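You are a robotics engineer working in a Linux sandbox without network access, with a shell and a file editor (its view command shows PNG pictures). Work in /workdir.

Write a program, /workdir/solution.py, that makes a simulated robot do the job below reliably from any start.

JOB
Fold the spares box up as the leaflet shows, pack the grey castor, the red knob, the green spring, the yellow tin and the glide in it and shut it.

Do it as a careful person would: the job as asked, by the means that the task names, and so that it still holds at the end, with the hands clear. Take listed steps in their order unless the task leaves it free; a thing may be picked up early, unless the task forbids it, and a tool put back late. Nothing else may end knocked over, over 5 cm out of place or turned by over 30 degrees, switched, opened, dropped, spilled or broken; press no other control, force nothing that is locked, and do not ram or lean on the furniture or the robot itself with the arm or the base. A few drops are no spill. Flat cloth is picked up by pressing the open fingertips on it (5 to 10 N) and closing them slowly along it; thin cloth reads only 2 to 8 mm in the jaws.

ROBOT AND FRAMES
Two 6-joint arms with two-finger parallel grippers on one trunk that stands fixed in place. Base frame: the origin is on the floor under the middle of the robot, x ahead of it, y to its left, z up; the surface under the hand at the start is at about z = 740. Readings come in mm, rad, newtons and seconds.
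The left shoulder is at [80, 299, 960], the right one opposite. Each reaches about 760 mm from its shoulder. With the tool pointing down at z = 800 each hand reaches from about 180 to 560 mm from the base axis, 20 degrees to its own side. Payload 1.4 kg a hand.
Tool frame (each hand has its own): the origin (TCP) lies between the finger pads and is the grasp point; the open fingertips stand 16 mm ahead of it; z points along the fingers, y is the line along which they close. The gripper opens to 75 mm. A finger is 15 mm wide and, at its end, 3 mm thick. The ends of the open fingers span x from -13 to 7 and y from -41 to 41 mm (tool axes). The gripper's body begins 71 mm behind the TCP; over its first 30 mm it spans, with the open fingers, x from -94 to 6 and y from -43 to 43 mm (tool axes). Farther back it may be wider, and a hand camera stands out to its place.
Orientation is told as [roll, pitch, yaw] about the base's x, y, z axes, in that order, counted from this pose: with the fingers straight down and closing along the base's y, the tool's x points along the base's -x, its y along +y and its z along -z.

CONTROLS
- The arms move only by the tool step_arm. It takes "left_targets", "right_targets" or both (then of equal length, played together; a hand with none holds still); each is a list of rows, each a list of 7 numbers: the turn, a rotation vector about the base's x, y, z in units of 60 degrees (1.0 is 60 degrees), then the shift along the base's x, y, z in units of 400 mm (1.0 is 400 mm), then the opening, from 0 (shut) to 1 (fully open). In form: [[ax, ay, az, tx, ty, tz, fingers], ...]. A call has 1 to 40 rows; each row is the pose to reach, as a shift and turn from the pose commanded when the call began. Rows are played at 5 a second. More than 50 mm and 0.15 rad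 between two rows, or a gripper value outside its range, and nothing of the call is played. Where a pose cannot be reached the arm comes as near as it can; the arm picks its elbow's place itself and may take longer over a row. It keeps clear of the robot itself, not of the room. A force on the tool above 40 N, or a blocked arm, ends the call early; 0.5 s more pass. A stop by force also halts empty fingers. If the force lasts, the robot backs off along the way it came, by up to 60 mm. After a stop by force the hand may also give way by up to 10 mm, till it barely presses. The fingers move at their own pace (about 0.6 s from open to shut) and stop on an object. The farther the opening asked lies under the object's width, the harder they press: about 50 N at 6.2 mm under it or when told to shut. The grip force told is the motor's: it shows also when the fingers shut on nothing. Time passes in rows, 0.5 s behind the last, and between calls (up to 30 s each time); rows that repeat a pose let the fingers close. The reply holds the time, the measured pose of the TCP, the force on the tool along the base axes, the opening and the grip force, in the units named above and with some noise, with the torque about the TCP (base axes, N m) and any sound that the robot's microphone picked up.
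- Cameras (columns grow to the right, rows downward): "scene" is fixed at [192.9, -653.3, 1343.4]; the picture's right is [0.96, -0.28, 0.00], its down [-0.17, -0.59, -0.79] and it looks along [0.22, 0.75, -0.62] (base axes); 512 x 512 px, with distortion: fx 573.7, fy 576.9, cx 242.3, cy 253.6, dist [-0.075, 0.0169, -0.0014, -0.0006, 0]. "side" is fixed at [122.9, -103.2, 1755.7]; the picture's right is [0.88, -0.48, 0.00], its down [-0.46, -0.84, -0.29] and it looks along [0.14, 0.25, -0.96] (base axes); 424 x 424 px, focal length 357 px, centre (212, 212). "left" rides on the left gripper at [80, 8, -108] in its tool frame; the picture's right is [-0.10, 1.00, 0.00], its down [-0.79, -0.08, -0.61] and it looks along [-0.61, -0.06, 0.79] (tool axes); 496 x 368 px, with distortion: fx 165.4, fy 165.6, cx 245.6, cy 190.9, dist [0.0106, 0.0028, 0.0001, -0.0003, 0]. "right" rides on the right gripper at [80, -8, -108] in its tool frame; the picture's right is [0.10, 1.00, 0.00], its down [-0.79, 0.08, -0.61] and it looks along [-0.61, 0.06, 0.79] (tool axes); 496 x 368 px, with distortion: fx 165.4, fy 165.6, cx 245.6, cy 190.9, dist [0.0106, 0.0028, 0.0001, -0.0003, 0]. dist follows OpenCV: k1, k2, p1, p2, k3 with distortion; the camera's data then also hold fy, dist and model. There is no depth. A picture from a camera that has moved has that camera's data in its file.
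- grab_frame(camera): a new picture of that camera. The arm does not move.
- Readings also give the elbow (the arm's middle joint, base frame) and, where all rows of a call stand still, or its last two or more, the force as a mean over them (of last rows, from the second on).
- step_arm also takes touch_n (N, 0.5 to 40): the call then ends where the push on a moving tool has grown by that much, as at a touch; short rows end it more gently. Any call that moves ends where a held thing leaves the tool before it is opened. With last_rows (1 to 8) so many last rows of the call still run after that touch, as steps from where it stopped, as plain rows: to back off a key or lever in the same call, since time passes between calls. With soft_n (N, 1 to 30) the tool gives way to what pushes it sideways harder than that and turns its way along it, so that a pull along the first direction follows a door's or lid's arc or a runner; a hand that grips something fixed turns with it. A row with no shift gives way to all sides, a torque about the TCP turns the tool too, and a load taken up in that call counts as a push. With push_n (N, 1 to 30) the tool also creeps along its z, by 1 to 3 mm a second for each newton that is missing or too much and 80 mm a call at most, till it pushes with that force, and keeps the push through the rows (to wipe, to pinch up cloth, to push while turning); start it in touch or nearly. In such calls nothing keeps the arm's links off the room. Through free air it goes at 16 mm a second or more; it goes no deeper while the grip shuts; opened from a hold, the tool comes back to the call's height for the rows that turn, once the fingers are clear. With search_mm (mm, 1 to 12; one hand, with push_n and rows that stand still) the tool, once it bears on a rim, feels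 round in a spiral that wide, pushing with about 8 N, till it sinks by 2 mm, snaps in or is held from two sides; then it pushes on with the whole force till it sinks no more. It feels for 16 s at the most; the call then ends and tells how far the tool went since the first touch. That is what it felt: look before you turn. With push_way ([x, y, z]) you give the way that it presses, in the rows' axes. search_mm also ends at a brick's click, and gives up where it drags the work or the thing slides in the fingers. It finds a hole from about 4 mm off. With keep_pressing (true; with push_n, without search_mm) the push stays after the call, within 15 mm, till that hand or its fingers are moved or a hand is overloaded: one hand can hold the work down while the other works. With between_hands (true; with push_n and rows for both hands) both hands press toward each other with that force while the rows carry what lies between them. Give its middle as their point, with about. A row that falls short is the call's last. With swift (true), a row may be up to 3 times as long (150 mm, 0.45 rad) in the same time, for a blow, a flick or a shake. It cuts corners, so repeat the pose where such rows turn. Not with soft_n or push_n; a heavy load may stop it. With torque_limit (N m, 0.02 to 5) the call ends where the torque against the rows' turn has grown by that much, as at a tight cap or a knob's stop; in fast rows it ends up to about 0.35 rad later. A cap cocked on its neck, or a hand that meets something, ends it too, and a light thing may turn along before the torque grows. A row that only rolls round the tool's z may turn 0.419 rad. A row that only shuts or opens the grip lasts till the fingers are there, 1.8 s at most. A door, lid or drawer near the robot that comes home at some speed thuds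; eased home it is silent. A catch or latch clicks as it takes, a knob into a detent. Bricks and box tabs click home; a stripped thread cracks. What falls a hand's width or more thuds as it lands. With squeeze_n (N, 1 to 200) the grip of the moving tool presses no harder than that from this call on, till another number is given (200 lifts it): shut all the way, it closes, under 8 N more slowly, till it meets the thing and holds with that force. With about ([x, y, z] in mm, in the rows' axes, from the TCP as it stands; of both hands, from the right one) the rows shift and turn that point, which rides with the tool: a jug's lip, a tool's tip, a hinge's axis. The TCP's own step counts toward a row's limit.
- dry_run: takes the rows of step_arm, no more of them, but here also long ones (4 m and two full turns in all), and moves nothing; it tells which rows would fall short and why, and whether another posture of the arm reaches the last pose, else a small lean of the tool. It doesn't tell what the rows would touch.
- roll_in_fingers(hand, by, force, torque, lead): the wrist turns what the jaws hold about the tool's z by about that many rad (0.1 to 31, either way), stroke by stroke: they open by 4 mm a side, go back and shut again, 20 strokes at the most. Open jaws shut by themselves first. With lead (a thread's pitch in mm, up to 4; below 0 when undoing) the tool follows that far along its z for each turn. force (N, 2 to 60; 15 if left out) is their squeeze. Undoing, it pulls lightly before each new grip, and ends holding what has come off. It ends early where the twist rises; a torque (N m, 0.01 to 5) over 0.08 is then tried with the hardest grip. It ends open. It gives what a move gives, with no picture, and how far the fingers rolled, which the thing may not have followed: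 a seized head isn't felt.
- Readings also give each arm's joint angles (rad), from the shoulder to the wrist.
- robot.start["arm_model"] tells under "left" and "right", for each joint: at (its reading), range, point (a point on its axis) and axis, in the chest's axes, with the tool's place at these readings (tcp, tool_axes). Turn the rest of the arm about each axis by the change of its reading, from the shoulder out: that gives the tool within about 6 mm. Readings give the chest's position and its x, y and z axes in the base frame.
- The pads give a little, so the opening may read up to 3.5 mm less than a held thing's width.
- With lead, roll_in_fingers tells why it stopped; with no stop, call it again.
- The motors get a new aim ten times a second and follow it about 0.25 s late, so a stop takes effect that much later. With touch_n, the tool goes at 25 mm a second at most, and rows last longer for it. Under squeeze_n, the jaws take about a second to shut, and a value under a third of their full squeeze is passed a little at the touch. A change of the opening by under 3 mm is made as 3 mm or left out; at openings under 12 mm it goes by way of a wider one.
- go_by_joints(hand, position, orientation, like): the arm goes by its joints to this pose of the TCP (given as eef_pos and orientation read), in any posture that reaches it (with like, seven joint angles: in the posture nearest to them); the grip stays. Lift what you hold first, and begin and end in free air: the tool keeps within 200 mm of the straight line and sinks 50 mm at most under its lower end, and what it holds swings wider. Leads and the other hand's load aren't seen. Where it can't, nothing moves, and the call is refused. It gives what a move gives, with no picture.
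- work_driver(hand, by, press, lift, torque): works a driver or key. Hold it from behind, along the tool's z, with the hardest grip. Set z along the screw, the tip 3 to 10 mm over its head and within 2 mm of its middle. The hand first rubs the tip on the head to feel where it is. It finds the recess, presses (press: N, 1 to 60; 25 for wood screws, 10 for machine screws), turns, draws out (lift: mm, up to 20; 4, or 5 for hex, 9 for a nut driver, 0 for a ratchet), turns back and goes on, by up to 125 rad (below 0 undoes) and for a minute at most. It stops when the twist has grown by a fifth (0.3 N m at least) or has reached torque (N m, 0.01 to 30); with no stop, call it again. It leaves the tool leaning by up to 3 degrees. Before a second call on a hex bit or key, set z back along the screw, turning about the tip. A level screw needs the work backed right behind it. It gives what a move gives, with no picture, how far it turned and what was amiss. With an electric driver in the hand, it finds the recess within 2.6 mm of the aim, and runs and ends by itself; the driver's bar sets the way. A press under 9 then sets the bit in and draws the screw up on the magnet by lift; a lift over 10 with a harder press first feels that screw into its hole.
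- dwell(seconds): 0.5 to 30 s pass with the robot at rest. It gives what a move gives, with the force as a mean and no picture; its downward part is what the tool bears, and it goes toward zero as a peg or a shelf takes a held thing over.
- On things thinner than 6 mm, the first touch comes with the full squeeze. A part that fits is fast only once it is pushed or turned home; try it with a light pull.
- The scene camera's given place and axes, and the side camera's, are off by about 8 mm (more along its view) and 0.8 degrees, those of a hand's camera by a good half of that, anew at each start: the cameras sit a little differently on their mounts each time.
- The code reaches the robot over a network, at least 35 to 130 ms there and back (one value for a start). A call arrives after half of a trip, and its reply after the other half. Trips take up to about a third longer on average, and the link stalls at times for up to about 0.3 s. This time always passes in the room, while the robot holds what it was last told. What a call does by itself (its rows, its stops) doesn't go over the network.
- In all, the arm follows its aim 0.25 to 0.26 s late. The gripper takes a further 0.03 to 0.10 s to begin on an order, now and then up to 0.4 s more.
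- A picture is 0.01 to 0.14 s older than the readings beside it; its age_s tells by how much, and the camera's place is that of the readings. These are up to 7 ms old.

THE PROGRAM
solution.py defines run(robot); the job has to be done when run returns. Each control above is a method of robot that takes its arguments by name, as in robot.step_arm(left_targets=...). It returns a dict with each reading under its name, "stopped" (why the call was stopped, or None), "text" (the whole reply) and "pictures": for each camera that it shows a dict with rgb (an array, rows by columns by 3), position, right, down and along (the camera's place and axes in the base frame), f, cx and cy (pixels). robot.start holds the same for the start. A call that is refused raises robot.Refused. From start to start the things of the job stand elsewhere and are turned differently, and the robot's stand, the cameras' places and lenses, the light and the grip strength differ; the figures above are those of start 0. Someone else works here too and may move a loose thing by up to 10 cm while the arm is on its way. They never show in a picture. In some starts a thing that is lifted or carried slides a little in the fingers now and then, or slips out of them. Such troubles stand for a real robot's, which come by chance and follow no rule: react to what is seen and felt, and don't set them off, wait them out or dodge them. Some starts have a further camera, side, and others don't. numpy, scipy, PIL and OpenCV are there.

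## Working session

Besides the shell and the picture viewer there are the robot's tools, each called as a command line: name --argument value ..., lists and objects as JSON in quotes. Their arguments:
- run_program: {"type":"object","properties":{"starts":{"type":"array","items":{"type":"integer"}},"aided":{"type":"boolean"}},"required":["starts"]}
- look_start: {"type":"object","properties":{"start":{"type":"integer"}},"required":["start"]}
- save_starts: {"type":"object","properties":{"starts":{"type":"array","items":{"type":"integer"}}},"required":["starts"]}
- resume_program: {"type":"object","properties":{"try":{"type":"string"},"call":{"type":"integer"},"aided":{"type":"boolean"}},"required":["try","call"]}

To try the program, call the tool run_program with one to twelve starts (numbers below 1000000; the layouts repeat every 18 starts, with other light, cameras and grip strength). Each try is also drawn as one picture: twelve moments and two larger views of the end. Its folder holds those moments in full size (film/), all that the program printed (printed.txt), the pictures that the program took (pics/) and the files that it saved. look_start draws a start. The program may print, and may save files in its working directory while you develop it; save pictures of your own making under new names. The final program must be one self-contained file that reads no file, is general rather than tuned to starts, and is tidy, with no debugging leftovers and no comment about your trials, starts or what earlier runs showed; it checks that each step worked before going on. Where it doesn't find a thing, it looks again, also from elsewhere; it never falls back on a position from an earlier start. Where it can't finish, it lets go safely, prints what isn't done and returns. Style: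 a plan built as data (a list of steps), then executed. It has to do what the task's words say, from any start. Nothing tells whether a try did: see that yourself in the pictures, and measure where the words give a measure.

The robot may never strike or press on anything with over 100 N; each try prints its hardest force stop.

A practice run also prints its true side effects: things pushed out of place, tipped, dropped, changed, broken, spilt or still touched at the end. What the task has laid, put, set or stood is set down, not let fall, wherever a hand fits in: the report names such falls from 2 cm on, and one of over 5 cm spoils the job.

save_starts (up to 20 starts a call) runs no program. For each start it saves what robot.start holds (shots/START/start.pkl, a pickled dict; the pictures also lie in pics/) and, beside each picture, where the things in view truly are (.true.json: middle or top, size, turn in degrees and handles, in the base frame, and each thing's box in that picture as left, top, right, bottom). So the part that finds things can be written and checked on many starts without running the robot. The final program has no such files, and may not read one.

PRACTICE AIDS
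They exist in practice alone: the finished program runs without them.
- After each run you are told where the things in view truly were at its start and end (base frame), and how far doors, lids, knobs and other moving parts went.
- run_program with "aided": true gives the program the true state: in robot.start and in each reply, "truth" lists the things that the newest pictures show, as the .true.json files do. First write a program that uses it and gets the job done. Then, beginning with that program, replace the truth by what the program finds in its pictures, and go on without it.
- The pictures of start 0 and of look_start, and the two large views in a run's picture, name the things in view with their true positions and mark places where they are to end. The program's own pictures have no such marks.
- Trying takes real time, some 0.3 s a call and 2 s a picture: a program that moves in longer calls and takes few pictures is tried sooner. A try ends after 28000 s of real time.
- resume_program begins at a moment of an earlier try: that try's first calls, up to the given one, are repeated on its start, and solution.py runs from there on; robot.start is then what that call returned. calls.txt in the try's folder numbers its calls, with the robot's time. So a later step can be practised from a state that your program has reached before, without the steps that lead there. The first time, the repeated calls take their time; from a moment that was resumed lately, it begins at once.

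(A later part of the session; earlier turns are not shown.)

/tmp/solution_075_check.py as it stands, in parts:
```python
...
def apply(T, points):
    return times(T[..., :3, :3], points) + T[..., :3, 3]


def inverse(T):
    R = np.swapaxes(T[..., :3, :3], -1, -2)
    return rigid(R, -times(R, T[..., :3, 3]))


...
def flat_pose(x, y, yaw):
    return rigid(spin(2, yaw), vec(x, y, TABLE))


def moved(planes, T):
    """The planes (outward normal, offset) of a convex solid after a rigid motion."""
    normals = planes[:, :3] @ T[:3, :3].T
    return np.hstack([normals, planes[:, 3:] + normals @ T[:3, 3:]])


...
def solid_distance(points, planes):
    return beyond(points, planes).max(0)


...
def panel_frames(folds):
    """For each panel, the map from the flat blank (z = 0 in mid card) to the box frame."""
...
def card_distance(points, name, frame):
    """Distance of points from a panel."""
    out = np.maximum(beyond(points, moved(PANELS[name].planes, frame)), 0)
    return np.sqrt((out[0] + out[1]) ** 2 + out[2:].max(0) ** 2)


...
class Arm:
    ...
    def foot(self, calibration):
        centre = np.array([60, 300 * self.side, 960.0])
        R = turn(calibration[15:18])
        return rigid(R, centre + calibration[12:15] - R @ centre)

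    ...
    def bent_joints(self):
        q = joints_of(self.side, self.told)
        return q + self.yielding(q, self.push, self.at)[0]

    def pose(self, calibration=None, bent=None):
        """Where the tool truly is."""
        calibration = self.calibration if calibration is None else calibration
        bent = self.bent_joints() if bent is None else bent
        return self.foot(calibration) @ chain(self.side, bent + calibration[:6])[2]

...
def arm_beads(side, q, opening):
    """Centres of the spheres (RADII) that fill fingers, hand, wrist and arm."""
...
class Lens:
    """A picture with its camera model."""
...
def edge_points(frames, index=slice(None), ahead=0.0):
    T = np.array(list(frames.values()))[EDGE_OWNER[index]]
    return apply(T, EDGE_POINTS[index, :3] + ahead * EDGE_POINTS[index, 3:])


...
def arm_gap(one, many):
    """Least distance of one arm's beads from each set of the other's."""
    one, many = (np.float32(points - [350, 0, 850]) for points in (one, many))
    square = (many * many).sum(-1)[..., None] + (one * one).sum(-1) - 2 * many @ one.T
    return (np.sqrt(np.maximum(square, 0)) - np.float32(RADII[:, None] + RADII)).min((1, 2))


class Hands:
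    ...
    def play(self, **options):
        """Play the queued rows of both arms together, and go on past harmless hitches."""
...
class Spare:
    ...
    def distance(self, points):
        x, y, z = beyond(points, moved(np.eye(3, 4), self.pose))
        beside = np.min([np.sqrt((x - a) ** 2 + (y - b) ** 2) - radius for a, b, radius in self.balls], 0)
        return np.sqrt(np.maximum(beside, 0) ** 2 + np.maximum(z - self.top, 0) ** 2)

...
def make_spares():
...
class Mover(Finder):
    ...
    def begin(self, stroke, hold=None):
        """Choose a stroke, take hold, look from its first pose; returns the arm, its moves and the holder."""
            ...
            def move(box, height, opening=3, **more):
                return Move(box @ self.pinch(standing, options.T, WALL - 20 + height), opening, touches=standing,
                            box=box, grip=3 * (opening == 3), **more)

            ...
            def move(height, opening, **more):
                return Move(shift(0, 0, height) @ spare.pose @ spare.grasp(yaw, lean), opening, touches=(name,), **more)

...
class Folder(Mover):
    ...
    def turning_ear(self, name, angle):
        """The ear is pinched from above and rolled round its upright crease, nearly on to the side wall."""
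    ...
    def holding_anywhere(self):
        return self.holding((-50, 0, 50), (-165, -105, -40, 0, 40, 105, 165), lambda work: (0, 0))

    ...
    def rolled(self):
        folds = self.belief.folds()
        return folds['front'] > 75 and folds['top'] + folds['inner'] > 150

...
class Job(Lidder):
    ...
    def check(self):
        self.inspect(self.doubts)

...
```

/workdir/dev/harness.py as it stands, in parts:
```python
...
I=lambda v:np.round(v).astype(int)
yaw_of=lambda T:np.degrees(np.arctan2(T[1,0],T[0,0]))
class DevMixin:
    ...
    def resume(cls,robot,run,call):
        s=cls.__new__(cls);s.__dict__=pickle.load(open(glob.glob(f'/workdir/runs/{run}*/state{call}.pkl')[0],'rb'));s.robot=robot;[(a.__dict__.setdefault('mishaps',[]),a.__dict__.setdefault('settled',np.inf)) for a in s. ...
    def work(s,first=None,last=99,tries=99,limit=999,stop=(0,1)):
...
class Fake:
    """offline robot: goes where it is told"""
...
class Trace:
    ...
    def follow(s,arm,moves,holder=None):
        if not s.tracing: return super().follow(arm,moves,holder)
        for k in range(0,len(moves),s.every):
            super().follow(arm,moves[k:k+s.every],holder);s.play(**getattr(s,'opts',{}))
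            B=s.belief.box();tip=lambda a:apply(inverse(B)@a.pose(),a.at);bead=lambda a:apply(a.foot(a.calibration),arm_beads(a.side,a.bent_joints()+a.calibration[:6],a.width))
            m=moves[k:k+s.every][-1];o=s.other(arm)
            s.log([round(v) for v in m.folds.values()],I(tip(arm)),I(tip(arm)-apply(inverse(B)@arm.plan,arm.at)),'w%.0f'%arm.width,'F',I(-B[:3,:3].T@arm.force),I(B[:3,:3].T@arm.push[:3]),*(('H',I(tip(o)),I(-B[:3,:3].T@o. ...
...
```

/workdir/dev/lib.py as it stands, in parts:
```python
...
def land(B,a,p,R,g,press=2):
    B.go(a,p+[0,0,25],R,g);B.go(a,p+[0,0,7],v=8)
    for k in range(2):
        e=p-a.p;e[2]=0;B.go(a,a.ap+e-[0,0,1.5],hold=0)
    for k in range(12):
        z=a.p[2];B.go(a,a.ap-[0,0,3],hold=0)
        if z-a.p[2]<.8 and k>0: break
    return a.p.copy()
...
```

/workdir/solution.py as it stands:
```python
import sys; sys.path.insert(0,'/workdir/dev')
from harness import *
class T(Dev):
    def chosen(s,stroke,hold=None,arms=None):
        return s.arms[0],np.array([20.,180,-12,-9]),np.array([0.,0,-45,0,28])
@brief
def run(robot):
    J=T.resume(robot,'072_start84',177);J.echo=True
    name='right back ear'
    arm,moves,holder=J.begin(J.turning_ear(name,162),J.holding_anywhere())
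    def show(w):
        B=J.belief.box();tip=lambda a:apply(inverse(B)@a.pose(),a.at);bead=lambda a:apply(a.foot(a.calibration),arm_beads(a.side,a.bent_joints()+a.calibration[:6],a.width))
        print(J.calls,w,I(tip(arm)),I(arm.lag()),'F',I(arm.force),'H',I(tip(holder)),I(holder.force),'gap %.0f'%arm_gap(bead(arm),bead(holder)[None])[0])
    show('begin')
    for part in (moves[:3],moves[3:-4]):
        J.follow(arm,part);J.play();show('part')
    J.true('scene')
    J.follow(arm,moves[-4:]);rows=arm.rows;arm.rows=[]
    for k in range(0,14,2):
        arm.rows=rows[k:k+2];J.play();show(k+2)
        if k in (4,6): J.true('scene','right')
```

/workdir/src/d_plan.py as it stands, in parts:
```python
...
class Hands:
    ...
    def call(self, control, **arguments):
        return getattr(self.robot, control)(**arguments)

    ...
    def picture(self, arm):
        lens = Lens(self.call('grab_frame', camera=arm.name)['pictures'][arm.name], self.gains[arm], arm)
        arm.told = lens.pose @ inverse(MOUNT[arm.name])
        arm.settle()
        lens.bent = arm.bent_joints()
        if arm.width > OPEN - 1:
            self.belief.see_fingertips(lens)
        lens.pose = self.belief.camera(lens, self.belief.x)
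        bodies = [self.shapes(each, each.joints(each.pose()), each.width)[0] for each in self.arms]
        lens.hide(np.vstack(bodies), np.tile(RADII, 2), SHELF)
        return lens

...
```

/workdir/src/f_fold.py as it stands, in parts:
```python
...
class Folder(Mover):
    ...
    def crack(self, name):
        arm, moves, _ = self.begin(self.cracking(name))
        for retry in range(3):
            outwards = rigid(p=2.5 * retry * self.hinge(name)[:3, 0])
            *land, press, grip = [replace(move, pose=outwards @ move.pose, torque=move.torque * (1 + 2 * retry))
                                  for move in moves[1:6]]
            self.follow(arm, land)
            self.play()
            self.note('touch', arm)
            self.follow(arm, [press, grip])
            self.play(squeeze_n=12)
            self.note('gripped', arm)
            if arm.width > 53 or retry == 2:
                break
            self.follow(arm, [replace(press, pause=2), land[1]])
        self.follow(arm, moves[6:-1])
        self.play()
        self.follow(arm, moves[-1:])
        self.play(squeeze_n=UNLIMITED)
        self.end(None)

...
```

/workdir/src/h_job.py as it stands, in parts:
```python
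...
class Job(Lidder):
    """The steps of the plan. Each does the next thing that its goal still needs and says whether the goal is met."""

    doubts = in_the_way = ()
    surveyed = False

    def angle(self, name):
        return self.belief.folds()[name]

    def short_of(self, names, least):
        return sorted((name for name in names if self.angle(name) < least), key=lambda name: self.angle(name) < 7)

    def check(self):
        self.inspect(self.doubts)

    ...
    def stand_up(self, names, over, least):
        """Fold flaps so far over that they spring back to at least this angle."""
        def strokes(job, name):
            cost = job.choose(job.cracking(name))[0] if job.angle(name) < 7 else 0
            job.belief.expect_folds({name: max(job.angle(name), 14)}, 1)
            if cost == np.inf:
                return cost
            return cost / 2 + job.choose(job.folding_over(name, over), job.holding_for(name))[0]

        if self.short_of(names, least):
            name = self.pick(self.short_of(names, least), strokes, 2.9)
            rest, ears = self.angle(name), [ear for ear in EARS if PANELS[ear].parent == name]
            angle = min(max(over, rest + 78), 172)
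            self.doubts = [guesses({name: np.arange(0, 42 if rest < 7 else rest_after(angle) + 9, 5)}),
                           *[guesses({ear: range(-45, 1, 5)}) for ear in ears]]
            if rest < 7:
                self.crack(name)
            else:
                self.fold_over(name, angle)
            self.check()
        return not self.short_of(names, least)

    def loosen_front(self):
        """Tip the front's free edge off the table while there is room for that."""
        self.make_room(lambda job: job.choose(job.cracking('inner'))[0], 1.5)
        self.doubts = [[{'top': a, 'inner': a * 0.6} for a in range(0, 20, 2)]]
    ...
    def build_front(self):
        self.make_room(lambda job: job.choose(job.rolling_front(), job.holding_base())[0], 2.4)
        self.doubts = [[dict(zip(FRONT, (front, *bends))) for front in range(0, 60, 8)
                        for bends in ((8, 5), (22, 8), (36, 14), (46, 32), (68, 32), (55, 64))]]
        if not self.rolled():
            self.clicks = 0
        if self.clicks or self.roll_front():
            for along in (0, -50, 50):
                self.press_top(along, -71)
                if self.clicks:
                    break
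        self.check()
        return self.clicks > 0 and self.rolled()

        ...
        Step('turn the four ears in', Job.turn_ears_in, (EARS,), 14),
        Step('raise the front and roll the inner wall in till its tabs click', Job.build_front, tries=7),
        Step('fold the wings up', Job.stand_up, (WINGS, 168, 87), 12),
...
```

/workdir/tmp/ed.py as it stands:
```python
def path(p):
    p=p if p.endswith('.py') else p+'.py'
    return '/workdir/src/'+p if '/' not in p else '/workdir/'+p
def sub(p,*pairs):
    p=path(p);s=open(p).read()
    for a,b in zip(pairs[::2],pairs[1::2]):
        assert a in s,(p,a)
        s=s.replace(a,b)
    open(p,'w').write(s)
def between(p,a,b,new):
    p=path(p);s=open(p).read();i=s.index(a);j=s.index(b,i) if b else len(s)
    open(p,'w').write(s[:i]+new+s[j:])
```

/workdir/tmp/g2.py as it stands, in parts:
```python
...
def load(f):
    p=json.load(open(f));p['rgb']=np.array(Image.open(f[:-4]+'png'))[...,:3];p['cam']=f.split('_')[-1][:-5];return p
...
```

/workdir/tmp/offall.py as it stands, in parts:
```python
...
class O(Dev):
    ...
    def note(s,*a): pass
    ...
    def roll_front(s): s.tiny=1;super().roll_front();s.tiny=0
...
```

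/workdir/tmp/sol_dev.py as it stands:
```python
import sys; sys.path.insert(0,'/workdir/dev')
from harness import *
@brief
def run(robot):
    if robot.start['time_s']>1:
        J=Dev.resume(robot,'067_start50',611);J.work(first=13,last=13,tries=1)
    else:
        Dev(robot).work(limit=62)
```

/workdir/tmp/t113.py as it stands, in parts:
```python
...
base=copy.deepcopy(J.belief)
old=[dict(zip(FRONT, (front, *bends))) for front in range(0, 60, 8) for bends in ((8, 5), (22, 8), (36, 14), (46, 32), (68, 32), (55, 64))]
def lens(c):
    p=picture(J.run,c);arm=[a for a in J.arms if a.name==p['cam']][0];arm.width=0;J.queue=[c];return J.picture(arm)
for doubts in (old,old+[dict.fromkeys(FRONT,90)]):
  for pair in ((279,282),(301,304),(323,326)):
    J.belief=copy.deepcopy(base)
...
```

resume_program --try "072_start84" --call 177 --aided true

```text
start 84: the program ran to its end; ended at 401 s after 20 calls; force stops 0; side effects: spares pack is still touched; picture: runs/076_start84/film.png
truly, at the start (base frame, mm): spares box middle [434.0, -121.0, 741.0], turned -15.0 degrees; grey castor middle [300.0, -350.0, 760.0], turned -85.0 degrees; spares box inside top [434.0, -119.0, 743.0], turned -15.0 degrees; red knob middle [593.0, -403.0, 756.0], turned 113.0 degrees; green spring middle [312.0, -456.0, 753.0], turned -137.0 degrees; yellow tin middle [345.0, 323.0, 751.0], turned -83.0 degrees; glide middle [546.0, 264.0, 760.0], turned -96.0 degrees; spares box inner wall middle [392.0, -278.0, 741.0], turned to -0.0 degrees (shut 90.0, open 0.0); spares box wall top middle [399.0, -250.0, 741.0], turned to -0.0 degrees (shut 90.0, open 0.0); spares box front wall middle [407.0, -221.0, 741.0], turned to -0.0 degrees (shut 90.0, open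 0.0); grey castor wheels middle [277.0, -352.0, 760.0], turned to -0.0 degrees (shut 0.0, open 360.0); spares box left front ear middle [288.0, -189.0, 741.0], turned to -0.0 degrees (shut 90.0, open 0.0); spares box right front ear middle [526.0, -252.0, 741.0], turned to -0.0 degrees (shut 90.0, open 0.0); spares box left side middle [315.0, -89.0, 741.0], turned to 0.0 degrees (shut 90.0, open 0.0); spares box right side middle [553.0, -153.0, 741.0], turned to 0.0 degrees (shut 90.0, open 0.0); spares box back wall middle [460.0, -21.0, 741.0], turned to -0.0 degrees (shut 90.0, open 0.0)
truly, at the end (base frame, mm): spares box middle [401.0, -50.0, 741.0], turned -8.0 degrees; spares box inside top [401.0, -49.0, 743.0], turned -8.0 degrees; red knob middle [593.0, -403.0, 756.0], turned 113.0 degrees; green spring middle [312.0, -456.0, 753.0], turned -137.0 degrees; yellow tin middle [345.0, 323.0, 751.0], turned -83.0 degrees; glide middle [562.0, 331.0, 760.0], turned 74.0 degrees; spares box right back ear middle [480.0, 14.0, 771.0], turned to 87.7 degrees (shut 90.0, open 0.0); spares box back wall middle [414.0, 52.0, 741.0], turned to 0.0 degrees (shut 90.0, open 0.0); spares box right side middle [499.0, -63.0, 768.0], turned to 84.8 degrees (shut 90.0, open 0.0); spares box left side middle [304.0, -38.0, 768.0], turned to 87.4 degrees (shut 90.0, open 0.0); spares box front wall middle [387.0, -153.0, 742.0], turned to 0.7 degrees (shut 90.0, open 0.0); spares box wall top middle [383.0, -182.0, 743.0], turned to 10.4 degrees (shut 90.0, open 0.0); spares box left front ear middle [274.0, -131.0, 767.0], turned to -37.3 degrees (shut 90.0, open 0.0); spares box right front ear middle [491.0, -165.0, 767.0], turned to -11.8 degrees (shut 90.0, open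 0.0); spares box lid middle [427.0, 149.0, 741.0], turned to -0.0 degrees (shut 90.0, open 0.0); spares box inner wall middle [380.0, -211.0, 748.0], turned to -0.6 degrees (shut 90.0, open 0.0)
truly, parts that move: spares box inner wall turns from 90 (shut) to 0 (open) degrees: -0 at the start, -0.6 to -0 on the way, -0.6 at the end; spares box wall top turns from 90 (shut) to 0 (open) degrees: -0 at the start, -0 to 10.4 on the way, 10.4 at the end; spares box front wall turns from 90 (shut) to 0 (open) degrees: -0 at the start, -0.1 to 0.7 on the way, 0.7 at the end; grey castor wheels turns from 0 (shut) to 360 (open) degrees: -0 at the start, -0 to -0 on the way, -0 at the end; spares box left front ear turns from 90 (shut) to 0 (open) degrees: -0 at the start, -77.3 to -0 on the way, -37.3 at the end; spares box right front ear turns from 90 (shut) to 0 (open) degrees: -0 at the start, -29.4 to 0.2 on the way, -11.8 at the end; spares box left side turns from 90 (shut) to 0 (open) degrees: 0 at the start, 0 to 160.9 on the way, 87.4 at the end; spares box right side turns from 90 (shut) to 0 (open) degrees: 0 at the start, 0 to 147.4 on the way, 84.8 at the end
179   fit True [179] 0.97 d [0.1 0.1 0. ]
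180 hold [-7 -3  9] plan [0 0 6] w0.0 [  0   0 -11] F [  1   4 -17] 
183   fit True [183] 0.97 d [ 1.4 -0.7 -0.1]
183 begin [102 114  83] [1 0 0] F [-4  2  0] H [-10  -1  10] [-1 -2 17] gap 92
184 part [ 99 112  33] [6 0 0] F [-2  1  3] H [-10  -1  11] [ 1 -1 17] gap 74
185 part [76 39 29] [ 7 -6  4] F [-1  2  7] H [-11  -1  11] [ 0 -1 18] gap -8
187 2 [72 40 29] [-11  34  54] F [-2  3  6] H [-11  -1  11] [ 2 -1 17] gap -2
188 4 [66 43 30] [-6 30 53] F [ 7 -2  3] H [-11  -1  11] [ 1  0 16] gap -8
189 6 [60 49 30] [-1 23 53] F [-2  5  3] H [-11  -1  11] [ 0  0 16] gap -12
192 8 [57 55 31] [ 1 16 52] F [0 3 5] H [-11  -1  11] [ 1  0 18] gap -8
195 10 [57 59 33] [ 0 12 50] F [-4  7  0] H [-11  -1  11] [ 0 -3 19] gap -4
196 12 [55 67 33] [ 1  4 50] F [ 9 -4  0] H [-11  -1  11] [ 1 -1 17] gap 12
197 14 [52 72 26] [ 3 -1 57] F [ 4 -4 -2] H [-11  -1  11] [ 1 -1 18] gap 27
```

```bash
cd /workdir; cp /tmp/solution_075.py solution.py; ls runs/076_start84/pics | tail; python3 - <<'E'
import cv2,glob,numpy as np
fs=sorted(glob.glob('/workdir/runs/076_start84/pics/*scene.png'))[-3:]
ims=[cv2.resize(cv2.imread(f),(640,640),interpolation=cv2.INTER_CUBIC) for f in fs]
cv2.imwrite('/workdir/tmp/m.jpg',np.hstack(ims))
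E
```

```text
220_scene.json
220_scene.png
224_scene.json
224_scene.png
225_right.json
225_right.png
227_scene.json
227_scene.png
228_right.json
228_right.png
```

View /workdir/tmp/m.jpg

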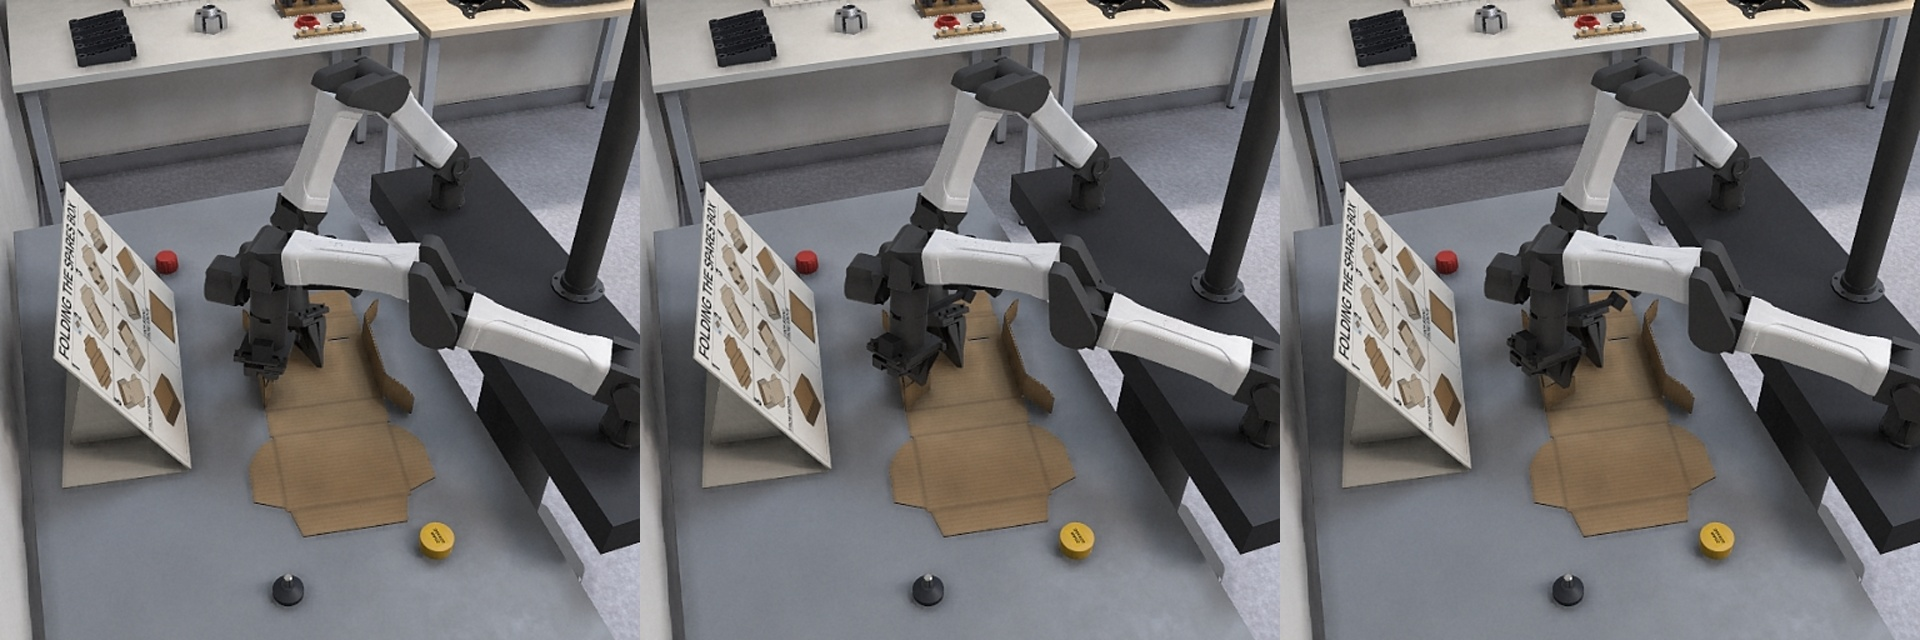

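```bash
cd /workdir; cat > solution.py <<'E'
import sys; sys.path.insert(0,'/workdir/dev')
from harness import *
class T(Dev):
    def chosen(s,stroke,hold=None,arms=None):
        return s.arms[0],np.array([20.,180,-12,-9]),np.array([0.,0,-45,0,28])
@brief
def run(robot):
    J=T.resume(robot,'072_start84',177);J.echo=True
    name='right back ear'
    arm,moves,holder=J.begin(J.turning_ear(name,90),J.holding_anywhere())
    def show(w):
        B=J.belief.box();tip=lambda a:apply(inverse(B)@a.pose(),a.at);bead=lambda a:apply(a.foot(a.calibration),arm_beads(a.side,a.bent_joints()+a.calibration[:6],a.width))
        print(J.calls,w,I(tip(arm)),'w%.0f'%arm.width,'F',I(arm.force),'H',I(tip(holder)),I(holder.force),'gap %.0f'%arm_gap(bead(arm),bead(holder)[None])[0])
    show('begin')
    for part in (moves[:3],moves[3:-4]):
        J.follow(arm,part);J.play();show('part')
    J.follow(arm,moves[-4:]);rows=arm.rows;arm.rows=[];print([o for _,o in rows])
    for a,b in ((0,4),(4,7),(7,8),(8,9),(9,10),(10,12)):
        arm.rows=rows[a:b]
        try: J.play()
        finally: show(b)
E
```

```text
(no output)
```

resume_program --try "072_start84" --call 177

```text
start 84: the program ran to its end; ended at 396 s after 14 calls; force stops 0; side effects: spares pack is still touched; picture: runs/077_start84/film.png
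truly, at the start (base frame, mm): spares box middle [434.0, -121.0, 741.0], turned -15.0 degrees; grey castor middle [300.0, -350.0, 760.0], turned -85.0 degrees; spares box inside top [434.0, -119.0, 743.0], turned -15.0 degrees; red knob middle [593.0, -403.0, 756.0], turned 113.0 degrees; green spring middle [312.0, -456.0, 753.0], turned -137.0 degrees; yellow tin middle [345.0, 323.0, 751.0], turned -83.0 degrees; glide middle [546.0, 264.0, 760.0], turned -96.0 degrees; spares box inner wall middle [392.0, -278.0, 741.0], turned to -0.0 degrees (shut 90.0, open 0.0); spares box wall top middle [399.0, -250.0, 741.0], turned to -0.0 degrees (shut 90.0, open 0.0); spares box front wall middle [407.0, -221.0, 741.0], turned to -0.0 degrees (shut 90.0, open 0.0); grey castor wheels middle [277.0, -352.0, 760.0], turned to -0.0 degrees (shut 0.0, open 360.0); spares box left front ear middle [288.0, -189.0, 741.0], turned to -0.0 degrees (shut 90.0, open 0.0); spares box right front ear middle [526.0, -252.0, 741.0], turned to -0.0 degrees (shut 90.0, open 0.0); spares box left side middle [315.0, -89.0, 741.0], turned to 0.0 degrees (shut 90.0, open 0.0); spares box right side middle [553.0, -153.0, 741.0], turned to 0.0 degrees (shut 90.0, open 0.0); spares box back wall middle [460.0, -21.0, 741.0], turned to -0.0 degrees (shut 90.0, open 0.0)
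truly, at the end (base frame, mm): spares box middle [402.0, -51.0, 741.0], turned -8.0 degrees; spares box inside top [402.0, -49.0, 743.0], turned -8.0 degrees; red knob middle [593.0, -403.0, 756.0], turned 113.0 degrees; green spring middle [312.0, -456.0, 753.0], turned -137.0 degrees; yellow tin middle [345.0, 323.0, 751.0], turned -83.0 degrees; glide middle [562.0, 331.0, 760.0], turned 74.0 degrees; spares box right back ear middle [492.0, 30.0, 770.0], turned to 47.8 degrees (shut 90.0, open 0.0); spares box back wall middle [417.0, 52.0, 742.0], turned to 0.2 degrees (shut 90.0, open 0.0); spares box left side middle [305.0, -37.0, 768.0], turned to 87.4 degrees (shut 90.0, open 0.0); spares box front wall middle [387.0, -153.0, 742.0], turned to 0.7 degrees (shut 90.0, open 0.0); spares box right side middle [500.0, -65.0, 768.0], turned to 84.7 degrees (shut 90.0, open 0.0); spares box wall top middle [382.0, -182.0, 743.0], turned to 10.4 degrees (shut 90.0, open 0.0); spares box right lid wing middle [542.0, 136.0, 742.0], turned to 0.1 degrees (shut 90.0, open 0.0); spares box lid middle [431.0, 149.0, 742.0], turned to -0.3 degrees (shut 90.0, open 0.0); spares box left front ear middle [274.0, -129.0, 767.0], turned to -37.3 degrees (shut 90.0, open 0.0); spares box right front ear middle [491.0, -167.0, 767.0], turned to -11.8 degrees (shut 90.0, open 0.0)
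truly, parts that move: spares box inner wall turns from 90 (shut) to 0 (open) degrees: -0 at the start, -0.6 to -0 on the way, -0.6 at the end; spares box wall top turns from 90 (shut) to 0 (open) degrees: -0 at the start, -0 to 10.4 on the way, 10.4 at the end; spares box front wall turns from 90 (shut) to 0 (open) degrees: -0 at the start, -0 to 0.9 on the way, 0.7 at the end; grey castor wheels turns from 0 (shut) to 360 (open) degrees: -0 at the start, -0 to -0 on the way, -0 at the end; spares box left front ear turns from 90 (shut) to 0 (open) degrees: -0 at the start, -37.3 to -0 on the way, -37.3 at the end; spares box right front ear turns from 90 (shut) to 0 (open) degrees: -0 at the start, -11.9 to -0 on the way, -11.8 at the end; spares box left side turns from 90 (shut) to 0 (open) degrees: 0 at the start, 0 to 87.4 on the way, 87.4 at the end; spares box right side turns from 90 (shut) to 0 (open) degrees: 0 at the start, 0 to 97.9 on the way, 84.7 at the end
179   fit True [179] 0.97 d [0.1 0.1 0. ]
180 hold [-7 -3  9] plan [0 0 6] w0.0 [  0   0 -11] F [  1   4 -17] 
183   fit True [183] 0.95 d [ 1.4 -0.6 -0.2]
183 begin [104 113  83] w40 F [ 3 -2  1] H [-10  -1  11] [ 0  0 18] gap 93
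184 part [ 99 112  31] w2 F [2 0 3] H [-10  -1  11] [ 1 -2 18] gap 73
185 part [56 73 32] w4 F [-2  7  0] H [-10  -1  12] [ 0 -1 18] gap 33
[0, 0, 0, 0, 0, 0, 0, 0, 22, 22, 22, 22, 22]
186 4 [58 87 30] w4 F [3 1 0] H [-10  -1  11] [ 1 -2 17] gap 54
187 7 [63 96 30] w3 F [ 6 -4  0] H [-10  -1  11] [ 0  0 18] gap 60
188 8 [65 99 31] w3 F [ 4 -2 -1] H [-10  -1  11] [ 0 -2 19] gap 59
189 9 [ 68 104  31] w22 F [ 2 -1  1] H [-10  -1  11] [ 1 -2 18] gap 60
190 10 [ 68 104  31] w22 F [ 5 -3  0] H [-10  -1  11] [ 1 -1 18] gap 60
191 12 [ 68 104  52] w22 F [-2  2 -2] H [-10  -1  11] [ 1 -2 18] gap 68
```

```bash
cd /workdir/tmp; python3 - <<'E'
from ed import *
sub('h_job',"""                        for bends in ((8, 5), (22, 8), (36, 14), (46, 32), (68, 32), (55, 64))]]
        if not self.rolled():
            self.clicks = 0
        if self.clicks or self.roll_front():""","""                        for bends in ((8, 5), (22, 8), (36, 14), (46, 32), (68, 32), (55, 64))]
                       + [dict.fromkeys(FRONT, 90)]]
        if not self.rolled():
            self.clicks = self.squeezes = 0
        if self.clicks or self.roll_front():""",
"""        self.check()
        return self.clicks > 0 and self.rolled()
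""","""        self.check()
        self.squeezes += 1
        if self.rolled() and self.squeezes > 3 and not self.clicks:
            print('The front wall stays rolled in, but its tabs were not heard to click.')
        return self.rolled() and (self.clicks > 0 or self.squeezes > 3)
""",
"""    surveyed = False
""","""    surveyed = False
    squeezes = 0  # of the front wall, since it was last seen open
""",
"Job.build_front, tries=7)","Job.build_front, tries=9)")
sub('f_fold',"""            self.note('touch', arm)
            self.follow(arm, [press, grip])
""","""            self.note('touch', arm)
            relief = np.clip(arm.force[2] - 12, 0, 7) * UP  # a stiff posture presses harder than it is asked to
            self.follow(arm, [replace(move, force=move.force + relief) for move in (press, grip)])
""","""            self.follow(arm, [replace(press, pause=2), land[1]])
        self.follow(arm, moves[6:-1])
""","""            self.follow(arm, [replace(press, force=press.force + relief, pause=2), land[1]])
        self.follow(arm, [*[replace(move, force=move.force + relief) for move in moves[6:-2]], moves[-2]])
""")
sub('d_plan',"""        lens = Lens(self.call('grab_frame', camera=arm.name)['pictures'][arm.name], self.gains[arm], arm)
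""","""        reply = self.call('grab_frame', camera=arm.name)
        self.clicks += reply['text'].count('click')
        lens = Lens(reply['pictures'][arm.name], self.gains[arm], arm)
""")
E
cat offall.py; cat off.py 2>/dev/null | head -120; python3 - <<'E'
import pickle
s=pickle.load(open('/workdir/shots/0/start.pkl','rb'));print(s.keys())
E
grep -h "!!" ../runs/074_*/log.txt | grep -i click | cut -c1-200 | head -5
```

```text
import sys; sys.path.insert(0,'/workdir/dev')
from harness import *
W=pickle.load(open('/workdir/tmp/worlds.pkl','rb'))
class O(Dev):
    rows=0;echo='only'
    def play(s,**k):
        s.rows+=max(len(a.rows) for a in s.arms)+2.5;s.now=s.rows/5
        for a in s.arms:
            a.rows=[];a.aim=a.last_row;a.width=max(a.opening,2)+10*(a.opening==48);a.told=chain(a.side,a.q-a.calibration[:6]-a.yielding(a.q,a.push,a.at)[0])[2]
        s.clicks+=2
    def look(s,arm): s.rows+=5
    def picture(s,arm): return None
    def fit(s,l): return True
    def note(s,*a): pass
    def save(s): pass
    def place_leaflet(s): pass
    def sight(s,*a): return 0
    def see_packed(s,*a): pass
    def check_load(s,*a): pass
    def inspect(s,g=()):
        n=len(s.view_box([name for guesses in g for name in guesses[0]]))
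        if n<2: s.log('VIEWS',n)
    def sink(s,arm,holder,*m): s.follow(arm,m,holder);s.play()
    def roll_front(s): s.tiny=1;super().roll_front();s.tiny=0
    def crack_w(s): pass
    def recover(s): s.let_go()
    def drive(s,arm,holder,path,angles,lead=0): s.follow(arm,path[::12]+path[-1:],holder);s.play();return angles[-1]
    def crack(s,n): super().crack(n);s.belief.expect_folds({'top':8,'inner':5} if n=='inner' else {n:14},1)
    def fold_over(s,n,a):
        super().fold_over(n,a)
        if n.endswith('side'): s.belief.expect_folds({n:90,n[:-4]+'front ear':-22,n[:-4]+'back ear':-22},1)
        if n.endswith('wing'): s.belief.expect_folds({n:96},1)
    def shut_lid(s): super().shut_lid();s.belief.expect_folds({'back':88,'lid':93,'flap':85},1)
    def survey(s):
        w=s.world;s.spares=make_spares();s.belief.x[:3]=w['box'];s.obstacles=[moved(LEAFLET,w['leaflet'])]
        for n in s.spares: s.spares[n].pose=w['spares'][n]
        o=apply(s.belief.box(),edge_points(panel_frames({})));s.first_edge,s.middle=o[:,0].min(),o[:,1].mean()
        s.log('views',len(s.views(s.FIRST_VIEWS)),len(s.views(s.CLOSE_VIEWS)),len(s.views(s.MORE_VIEWS)))
if __name__=='__main__':
    for i in sys.argv[1].split(','):
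        J=O(Fake());J.world=W[int(i)];t=time.time();print('#####',i);J.work(last=int(sys.argv[2]) if len(sys.argv)>2 else 99);print('cpu',round(time.time()-t))
dict_keys(['stopped', 'text', 'time_s', 'left_eef_pos', 'left_orientation', 'left_force', 'left_ft_torque', 'left_width', 'left_grip_force', 'left_joint angles', 'left_elbow', 'right_eef_pos', 'right_orientation', 'right_force', 'right_ft_torque', 'right_width', 'right_grip_force', 'right_joint angles', 'right_elbow', 'chest position', 'chest axes', 'pictures', 'arm_model'])
337 !! None ['heard: click, click']
321 !! None ['heard: click, click']
352 !! None ['heard: click, click']
363 !! None ['heard: click, click']
322 !! None ['heard: click, click']
```

```bash
cd /workdir; grep -h "heard" runs/0[67]*/log.txt | sed 's/.*heard/heard/' | cut -c1-60 | sort | uniq -c | sort -rn | head; cd tmp; python3 - <<'E'
import sys; sys.path.insert(0,'/workdir/dev')
from harness import *
W=pickle.load(open('/workdir/tmp/worlds.pkl','rb'))
for i in range(18):
    w=W[i];B=flat_pose(*w['box']);o=apply(B,edge_points(panel_frames({})))
    sp=make_spares()
    for n in sp: sp[n].pose=w['spares'][n]
    print(i,I(np.array(w['box'])*[1,1,57.3]),'xr',I([o[:,0].min(),o[:,0].max()]),'leaf',I(w['leaflet'][:2,3]),round(yaw_of(w['leaflet'])),'gap',round(solid_distance(o,moved(LEAFLET,w['leaflet'])).min()),*[f"{I(p[:2,3])}:{sp[n].distance(o).min():.0f}" for n,p in w['spares'].items()])
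E
```

```text
     44 heard: click, click']
0 [341  47 -12] xr [174 526] leaf [595 113] 0 gap 60 [ 227 -252]:93 [ 332 -204]:33 [ 482 -152]:31 [367 466]:74 [216 402]:75
1 [343 -37  25] xr [116 525] leaf [531  79] 6 gap 20 [ 227 -302]:62 [ 333 -369]:103 [ 431 -293]:55 [501 383]:172 [441 288]:69
2 [325 -40  -9] xr [162 499] leaf [558  96] -8 gap 53 [ 227 -302]:52 [ 572 -263]:125 [ 371 -361]:102 [385 403]:106 [449 325]:42
3 [379 -30  -9] xr [216 553] leaf [566 122] 9 gap 3 [ 227 -302]:68 [ 244 -422]:194 [ 480 -285]:48 [268 298]:39 [410 393]:84
4 [380 -38   2] xr [228 532] leaf [659 -66] 2 gap 111 [ 277 -302]:44 [ 263 -222]:10 [ 606 -134]:56 [490 369]:77 [667 225]:138
5 [323 -19 -24] xr [142 548] leaf [570 121] 8 gap 16 [ 227 -302]:64 [ 461 -288]:91 [ 491 -110]:23 [203 360]:114 [280 314]:35
6 [ 499 -163   -2] xr [347 651] leaf [ 755 -164] 0 gap 90 [ 377 -402]:25 [ 696 -206]:27 [ 550 -446]:67 [391 208]:45 [525 245]:70
7 [ 409 -158   -7] xr [249 575] leaf [627  12] -2 gap 47 [ 277 -402]:35 [ 562 -416]:84 [ 490 -424]:51 [308 204]:52 [447 243]:64
8 [444 -48 -14] xr [274 636] leaf [668  47] 15 gap 2 [ 327 -302]:50 [ 467 -312]:39 [ 652 -277]:104 [555 421]:141 [413 340]:51
9 [ 378 -168    4] xr [223 533] leaf [576 -60] -3 gap 27 [ 277 -402]:13 [ 467 -464]:87 [ 485 -385]:13 [252 238]:75 [535 230]:109
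10 [ 323 -126  -28] xr [139 559] leaf [579 -17] 3 gap 16 [ 227 -402]:54 [ 483 -357]:82 [ 420 -428]:109 [321 231]:50 [473 258]:71
11 [344  61  -9] xr [181 518] leaf [600  51] -3 gap 81 [ 227 -202]:54 [ 464 -136]:23 [ 344 -249]:91 [313 448]:39 [220 286]:0
12 [ 434 -121  -15] xr [263 630] leaf [ 625 -110] -7 gap 16 [ 277 -352]:35 [ 593 -403]:112 [ 312 -456]:143 [345 323]:131 [546 264]:63
13 [447  -7  -8] xr [285 617] leaf [625 154] 3 gap 4 [ 327 -302]:85 [ 505 -276]:47 [ 330 -375]:169 [299 302]:43 [272 389]:131
14 [ 268   21 -162] xr [ 93 474] leaf [ 533 -131] 0 gap 51 [ 227 -402]:79 [ 434 -331]:47 [ 317 -380]:58 [531 150]:116 [439 222]:61
15 [410  18  -3] xr [257 563] leaf [632  19] 0 gap 60 [ 327 -252]:54 [ 559 -187]:46 [ 476 -321]:122 [597 285]:24 [469 457]:103
16 [466 -51 -11] xr [300 647] leaf [766   0] 0 gap 103 [ 377 -302]:40 [ 651 -110]:21 [ 583 -326]:79 [384 265]:20 [417 354]:67
17 [ 384 -124   17] xr [182 558] leaf [641 -13] -2 gap 67 [ 277 -352]:25 [ 384 -390]:42 [ 577 -247]:24 [255 276]:79 [413 353]:141
```

```bash
cd /workdir/tmp; cat > synth.py <<'E'
import sys; sys.path.insert(0,'/workdir/tmp')
from offall import *
def world(seed):
    r=np.random.default_rng(seed)
    while True:
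        box=np.array([r.uniform(320,500),r.uniform(-170,60),rad(r.uniform(-28,28))])
        if r.random()<0.17: box=np.array([box[0]-50,box[1]+110,box[2]-np.pi])
        o=apply(flat_pose(*box),edge_points(panel_frames({})))
        if o[:,0].min()<95 or o[:,0].max()>655: continue
        gapw=r.choice([r.uniform(2,25),r.uniform(25,110)]);ly,la=o[:,1].mean()+r.uniform(-110,100),rad(r.normal(0,6))
        for lx in range(500,780,3):
            leaf=flat_pose(lx,ly,la)
            if solid_distance(o,moved(LEAFLET,leaf)).min()>gapw: break
        else: continue
        if o[:,0].min()>lx-330+40 and 0: continue
        sp=make_spares();first=max(o[:,0].min()+20,215);out={}
        for k,n in enumerate(sp):
            for _ in range(400):
                x=first+r.uniform(0,50) if k==0 else r.uniform(first,min(first+420,690))
                y=o[:,1].min()-r.uniform(-150,170) if k<3 else o[:,1].max()+r.uniform(-30,200)
                sp[n].pose=flat_pose(x,y,r.uniform(-3.14,3.14));p=sp[n].pose[:3,3]
                loc=apply(inverse(flat_pose(*box)),p)
                d=min(card_distance(loc,m,f) for m,f in panel_frames({}).items())
                if 32<d<190 and sp[n].distance(o).min()>8 and abs(y)<470 and np.hypot(x-60,abs(y)-300)<640 and solid_distance(p[None]+[0,0,10],moved(LEAFLET,leaf)).min()>50 and all(np.linalg.norm(p-q[:3,3])>78 for q in out.values()): out[n]=sp[n].pose;break
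        if len(out)==5: return dict(box=box,leaflet=leaf,spares=out)
class S(O):
    def flap_is_in(s,arm,lid): return True
    def find_again(s): s.handled=None
if __name__=='__main__':
    for i in range(*map(int,sys.argv[1].split(':'))):
        J=S(Fake());J.world=w=world(i);t=time.time()
        print('#####',i,I(w['box']*[1,1,57.3]),I(w['leaflet'][:2,3]),*[I(p[:2,3]) for p in w['spares'].values()],flush=True)
        J.work(stop=range(14));print('cpu',i,round(time.time()-t),flush=True)
E
rm -rf /tmp/srcA; mkdir -p /tmp/syn; export OMP_NUM_THREADS=1 OPENBLAS_NUM_THREADS=1; cd /tmp/syn; nohup nice -n 19 python3 /workdir/tmp/synth.py 0:40 > a.txt 2>&1 &
sleep 20; cat /tmp/syn/a.txt | cut -c1-200 | head -20; cp /workdir/tmp/sol_dev.py /workdir/solution.py
```

```text
##### 0 [ 385    2 -206] [686  12] [ 262 -427] [ 575 -176] [ 473 -288] [504 270] [419 385]
```

run_program --starts '[127,129,131,132,134,135,136,137,138,139,140,142]' --aided true

```text
start 127: the program ran to its end; ended at 1613 s after 815 calls; force stops 0; side effects: none; picture: runs/078_start127/film.png
truly, at the start (base frame, mm): spares box middle [343.0, -37.0, 741.0], turned 25.0 degrees; grey castor middle [250.0, -300.0, 760.0], turned -85.0 degrees; spares box inside top [343.0, -35.0, 743.0], turned 25.0 degrees; red knob middle [333.0, -369.0, 756.0], turned -13.0 degrees; green spring middle [431.0, -293.0, 753.0], turned -141.0 degrees; yellow tin middle [501.0, 383.0, 751.0], turned 53.0 degrees; glide middle [441.0, 288.0, 760.0], turned -144.0 degrees; spares box left front ear middle [274.0, -181.0, 741.0], turned to -0.0 degrees (shut 90.0, open 0.0); spares box left side middle [231.0, -88.0, 741.0], turned to 0.0 degrees (shut 90.0, open 0.0); spares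 box front wall middle [386.0, -130.0, 741.0], turned to -0.0 degrees (shut 90.0, open 0.0); grey castor wheels middle [227.0, -302.0, 760.0], turned to -0.0 degrees (shut 0.0, open 360.0); spares box wall top middle [399.0, -158.0, 741.0], turned to -0.0 degrees (shut 90.0, open 0.0); spares box inner wall middle [411.0, -184.0, 741.0], turned to -0.0 degrees (shut 90.0, open 0.0); spares box left back ear middle [189.0, 5.0, 741.0], turned to 0.0 degrees (shut 90.0, open 0.0); spares box back wall middle [300.0, 57.0, 741.0], turned to -0.0 degrees (shut 90.0, open 0.0); spares box right front ear middle [498.0, -79.0, 741.0], turned to -0.0 degrees (shut 90.0, open 0.0)
truly, at the end (base frame, mm): spares box middle [398.0, -75.0, 741.0], turned 0.0 degrees; spares box inside top [398.0, -73.0, 743.0], turned 0.0 degrees; spares box wall top middle [398.0, -149.0, 795.0], turned to 89.9 degrees (shut 90.0, open 0.0); spares box front wall middle [398.0, -152.0, 768.0], turned to 89.5 degrees (shut 90.0, open 0.0); spares box inner wall middle [398.0, -145.0, 768.0], turned to 89.3 degrees (shut 90.0, open 0.0); spares box lid flap middle [398.0, -140.0, 766.0], turned to 84.9 degrees (shut 90.0, open 0.0); spares box left side middle [301.0, -76.0, 768.0], turned to 89.7 degrees (shut 90.0, open 0.0); spares box left lid wing middle [306.0, -71.0, 771.0], turned to 91.8 degrees (shut 90.0, open 0.0); spares box lid middle [398.0, -68.0, 791.0], turned to 94.9 degrees (shut 90.0, open 0.0); spares box right side middle [494.0, -74.0, 768.0], turned to 89.7 degrees (shut 90.0, open 0.0); spares box right lid wing middle [490.0, -70.0, 771.0], turned to 90.4 degrees (shut 90.0, open 0.0); spares box left back ear middle [330.0, -2.0, 768.0], turned to 89.5 degrees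 (shut 90.0, open 0.0); spares box back wall middle [397.0, 3.0, 768.0], turned to 87.8 degrees (shut 90.0, open 0.0)
truly, parts that move: spares box left front ear turns from 90 (shut) to 0 (open) degrees: -0 at the start, -40.3 to 162.8 on the way, 89.6 at the end; spares box left side turns from 90 (shut) to 0 (open) degrees: 0 at the start, 0 to 151.6 on the way, 89.7 at the end; spares box front wall turns from 90 (shut) to 0 (open) degrees: -0 at the start, -0.1 to 90.5 on the way, 89.5 at the end; grey castor wheels turns from 0 (shut) to 360 (open) degrees: -0 at the start, -0.4 to 0.5 on the way, -0.3 at the end; spares box wall top turns from 90 (shut) to 0 (open) degrees: -0 at the start, -0 to 98.2 on the way, 89.9 at the end; spares box inner wall turns from 90 (shut) to 0 (open) degrees: -0 at the start, -0.1 to 109.8 on the way, 89.3 at the end; spares box left back ear turns from 90 (shut) to 0 (open) degrees: 0 at the start, -47.4 to 155.2 on the way, 89.5 at the end; spares box back wall turns from 90 (shut) to 0 (open) degrees: -0 at the start, -0.4 to 90.5 on the way, 87.8 at the end

start 129: the program ran to its end; ended at 1482 s after 799 calls; force stops 1, the hardest at 40 N; side effects: none; picture: runs/078_start129/film.png
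truly, at the start (base frame, mm): spares box middle [379.0, -30.0, 741.0], turned -9.0 degrees; grey castor middle [250.0, -300.0, 760.0], turned -85.0 degrees; spares box inside top [379.0, -29.0, 743.0], turned -9.0 degrees; red knob middle [244.0, -422.0, 756.0], turned 60.0 degrees; green spring middle [480.0, -285.0, 753.0], turned -114.0 degrees; yellow tin middle [268.0, 298.0, 751.0], turned 123.0 degrees; glide middle [410.0, 393.0, 760.0], turned 107.0 degrees; spares box inner wall middle [353.0, -191.0, 741.0], turned to -0.0 degrees (shut 90.0, open 0.0); grey castor wheels middle [227.0, -302.0, 760.0], turned to -0.0 degrees (shut 0.0, open 360.0); spares box wall top middle [358.0, -162.0, 741.0], turned to -0.0 degrees (shut 90.0, open 0.0); spares box front wall middle [362.0, -132.0, 741.0], turned to -0.0 degrees (shut 90.0, open 0.0); spares box left back ear middle [273.0, 90.0, 741.0], turned to 0.0 degrees (shut 90.0, open 0.0); spares box right front ear middle [484.0, -151.0, 741.0], turned to -0.0 degrees (shut 90.0, open 0.0); spares box left side middle [257.0, -11.0, 741.0], turned to 0.0 degrees (shut 90.0, open 0.0); spares box left front ear middle [241.0, -113.0, 741.0], turned to -0.0 degrees (shut 90.0, open 0.0); spares box back wall middle [395.0, 72.0, 741.0], turned to -0.0 degrees (shut 90.0, open 0.0)
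truly, at the end (base frame, mm): spares box inside top [402.0, -40.0, 743.0], turned -2.0 degrees; spares box wall top middle [400.0, -115.0, 795.0], turned to 90.0 degrees (shut 90.0, open 0.0); spares box front wall middle [399.0, -118.0, 768.0], turned to 89.5 degrees (shut 90.0, open 0.0); spares box inner wall middle [400.0, -111.0, 768.0], turned to 89.3 degrees (shut 90.0, open 0.0); spares box left side middle [305.0, -39.0, 768.0], turned to 89.9 degrees (shut 90.0, open 0.0); spares box left lid wing middle [310.0, -34.0, 771.0], turned to 91.3 degrees (shut 90.0, open 0.0); spares box lid middle [402.0, -34.0, 791.0], turned to 94.9 degrees (shut 90.0, open 0.0); spares box back wall middle [404.0, 36.0, 768.0], turned to 87.8 degrees (shut 90.0, open 0.0); spares box right side middle [498.0, -44.0, 768.0], turned to 89.7 degrees (shut 90.0, open 0.0); spares box right lid wing middle [494.0, -39.0, 771.0], turned to 89.7 degrees (shut 90.0, open 0.0)
truly, parts that move: spares box inner wall turns from 90 (shut) to 0 (open) degrees: -0 at the start, -0 to 110.4 on the way, 89.3 at the end; grey castor wheels turns from 0 (shut) to 360 (open) degrees: -0 at the start, -1.4 to 0.1 on the way, -1.4 at the end; spares box wall top turns from 90 (shut) to 0 (open) degrees: -0 at the start, -0 to 97.7 on the way, 90 at the end; spares box front wall turns from 90 (shut) to 0 (open) degrees: -0 at the start, -0.1 to 90.5 on the way, 89.5 at the end; spares box left back ear turns from 90 (shut) to 0 (open) degrees: 0 at the start, -43.6 to 162.9 on the way, 89.5 at the end; spares box right front ear turns from 90 (shut) to 0 (open) degrees: -0 at the start, -67 to 160.1 on the way, 89.6 at the end; spares box left side turns from 90 (shut) to 0 (open) degrees: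 0 at the start, 0 to 150.6 on the way, 89.9 at the end; spares box left front ear turns from 90 (shut) to 0 (open) degrees: -0 at the start, -37 to 162.7 on the way, 89.6 at the end

start 131: the program ran to its end; ended at 1530 s after 795 calls; force stops 0; side effects: none; picture: runs/078_start131/film.png
truly, at the start (base frame, mm): spares box middle [323.0, -19.0, 741.0], turned -24.0 degrees; grey castor middle [250.0, -300.0, 760.0], turned -85.0 degrees; spares box inside top [324.0, -18.0, 743.0], turned -24.0 degrees; red knob middle [461.0, -288.0, 756.0], turned 29.0 degrees; green spring middle [491.0, -110.0, 753.0], turned 142.0 degrees; yellow tin middle [203.0, 360.0, 751.0], turned -122.0 degrees; glide middle [280.0, 314.0, 760.0], turned 41.0 degrees; spares box right front ear middle [393.0, -163.0, 741.0], turned to -0.0 degrees (shut 90.0, open 0.0); spares box front wall middle [281.0, -113.0, 741.0], turned to -0.0 degrees (shut 90.0, open 0.0); spares box wall top middle [268.0, -141.0, 741.0], turned to -0.0 degrees (shut 90.0, open 0.0); spares box inner wall middle [256.0, -167.0, 741.0], turned to -0.0 degrees (shut 90.0, open 0.0); spares box right side middle [435.0, -70.0, 741.0], turned to 0.0 degrees (shut 90.0, open 0.0); spares box left back ear middle [253.0, 125.0, 741.0], turned to 0.0 degrees (shut 90.0, open 0.0); spares box back wall middle [366.0, 75.0, 741.0], turned to -0.0 degrees (shut 90.0, open 0.0); spares box left lid wing middle [305.0, 213.0, 741.0], turned to 0.0 degrees (shut 90.0, open 0.0); grey castor wheels middle [227.0, -302.0, 760.0], turned to -0.0 degrees (shut 0.0, open 360.0)
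truly, at the end (base frame, mm): spares box inside top [395.0, -70.0, 743.0], turned 0.0 degrees; spares box wall top middle [395.0, -145.0, 795.0], turned to 89.9 degrees (shut 90.0, open 0.0); spares box front wall middle [395.0, -148.0, 768.0], turned to 89.5 degrees (shut 90.0, open 0.0); spares box inner wall middle [395.0, -141.0, 768.0], turned to 89.4 degrees (shut 90.0, open 0.0); spares box left side middle [299.0, -71.0, 768.0], turned to 89.9 degrees (shut 90.0, open 0.0); spares box left lid wing middle [303.0, -66.0, 771.0], turned to 89.6 degrees (shut 90.0, open 0.0); spares box lid middle [395.0, -64.0, 791.0], turned to 94.9 degrees (shut 90.0, open 0.0); spares box right side middle [492.0, -72.0, 768.0], turned to 89.7 degrees (shut 90.0, open 0.0); spares box right lid wing middle [488.0, -67.0, 771.0], turned to 89.5 degrees (shut 90.0, open 0.0); spares box left back ear middle [328.0, 2.0, 768.0], turned to 89.5 degrees (shut 90.0, open 0.0); spares box back wall middle [396.0, 6.0, 768.0], turned to 87.8 degrees (shut 90.0, open 0.0)
truly, parts that move: spares box right front ear turns from 90 (shut) to 0 (open) degrees: -0 at the start, -76.5 to 155.2 on the way, 89.6 at the end; spares box front wall turns from 90 (shut) to 0 (open) degrees: -0 at the start, -0.1 to 90.5 on the way, 89.5 at the end; spares box wall top turns from 90 (shut) to 0 (open) degrees: -0 at the start, -0 to 97.5 on the way, 89.9 at the end; spares box inner wall turns from 90 (shut) to 0 (open) degrees: -0 at the start, -0.2 to 109.8 on the way, 89.4 at the end; spares box right side turns from 90 (shut) to 0 (open) degrees: 0 at the start, 0 to 160.7 on the way, 89.7 at the end; spares box left back ear turns from 90 (shut) to 0 (open) degrees: 0 at the start,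 -76.3 to 162.4 on the way, 89.5 at the end; spares box back wall turns from 90 (shut) to 0 (open) degrees: -0 at the start, -0.8 to 90.5 on the way, 87.8 at the end; spares box left lid wing turns from 90 (shut) to 0 (open) degrees: 0 at the start, 0 to 172 on the way, 89.6 at the end

start 132: the program ran to its end; ended at 1948 s after 948 calls; force stops 0; side effects: none; picture: runs/078_start132/film.png
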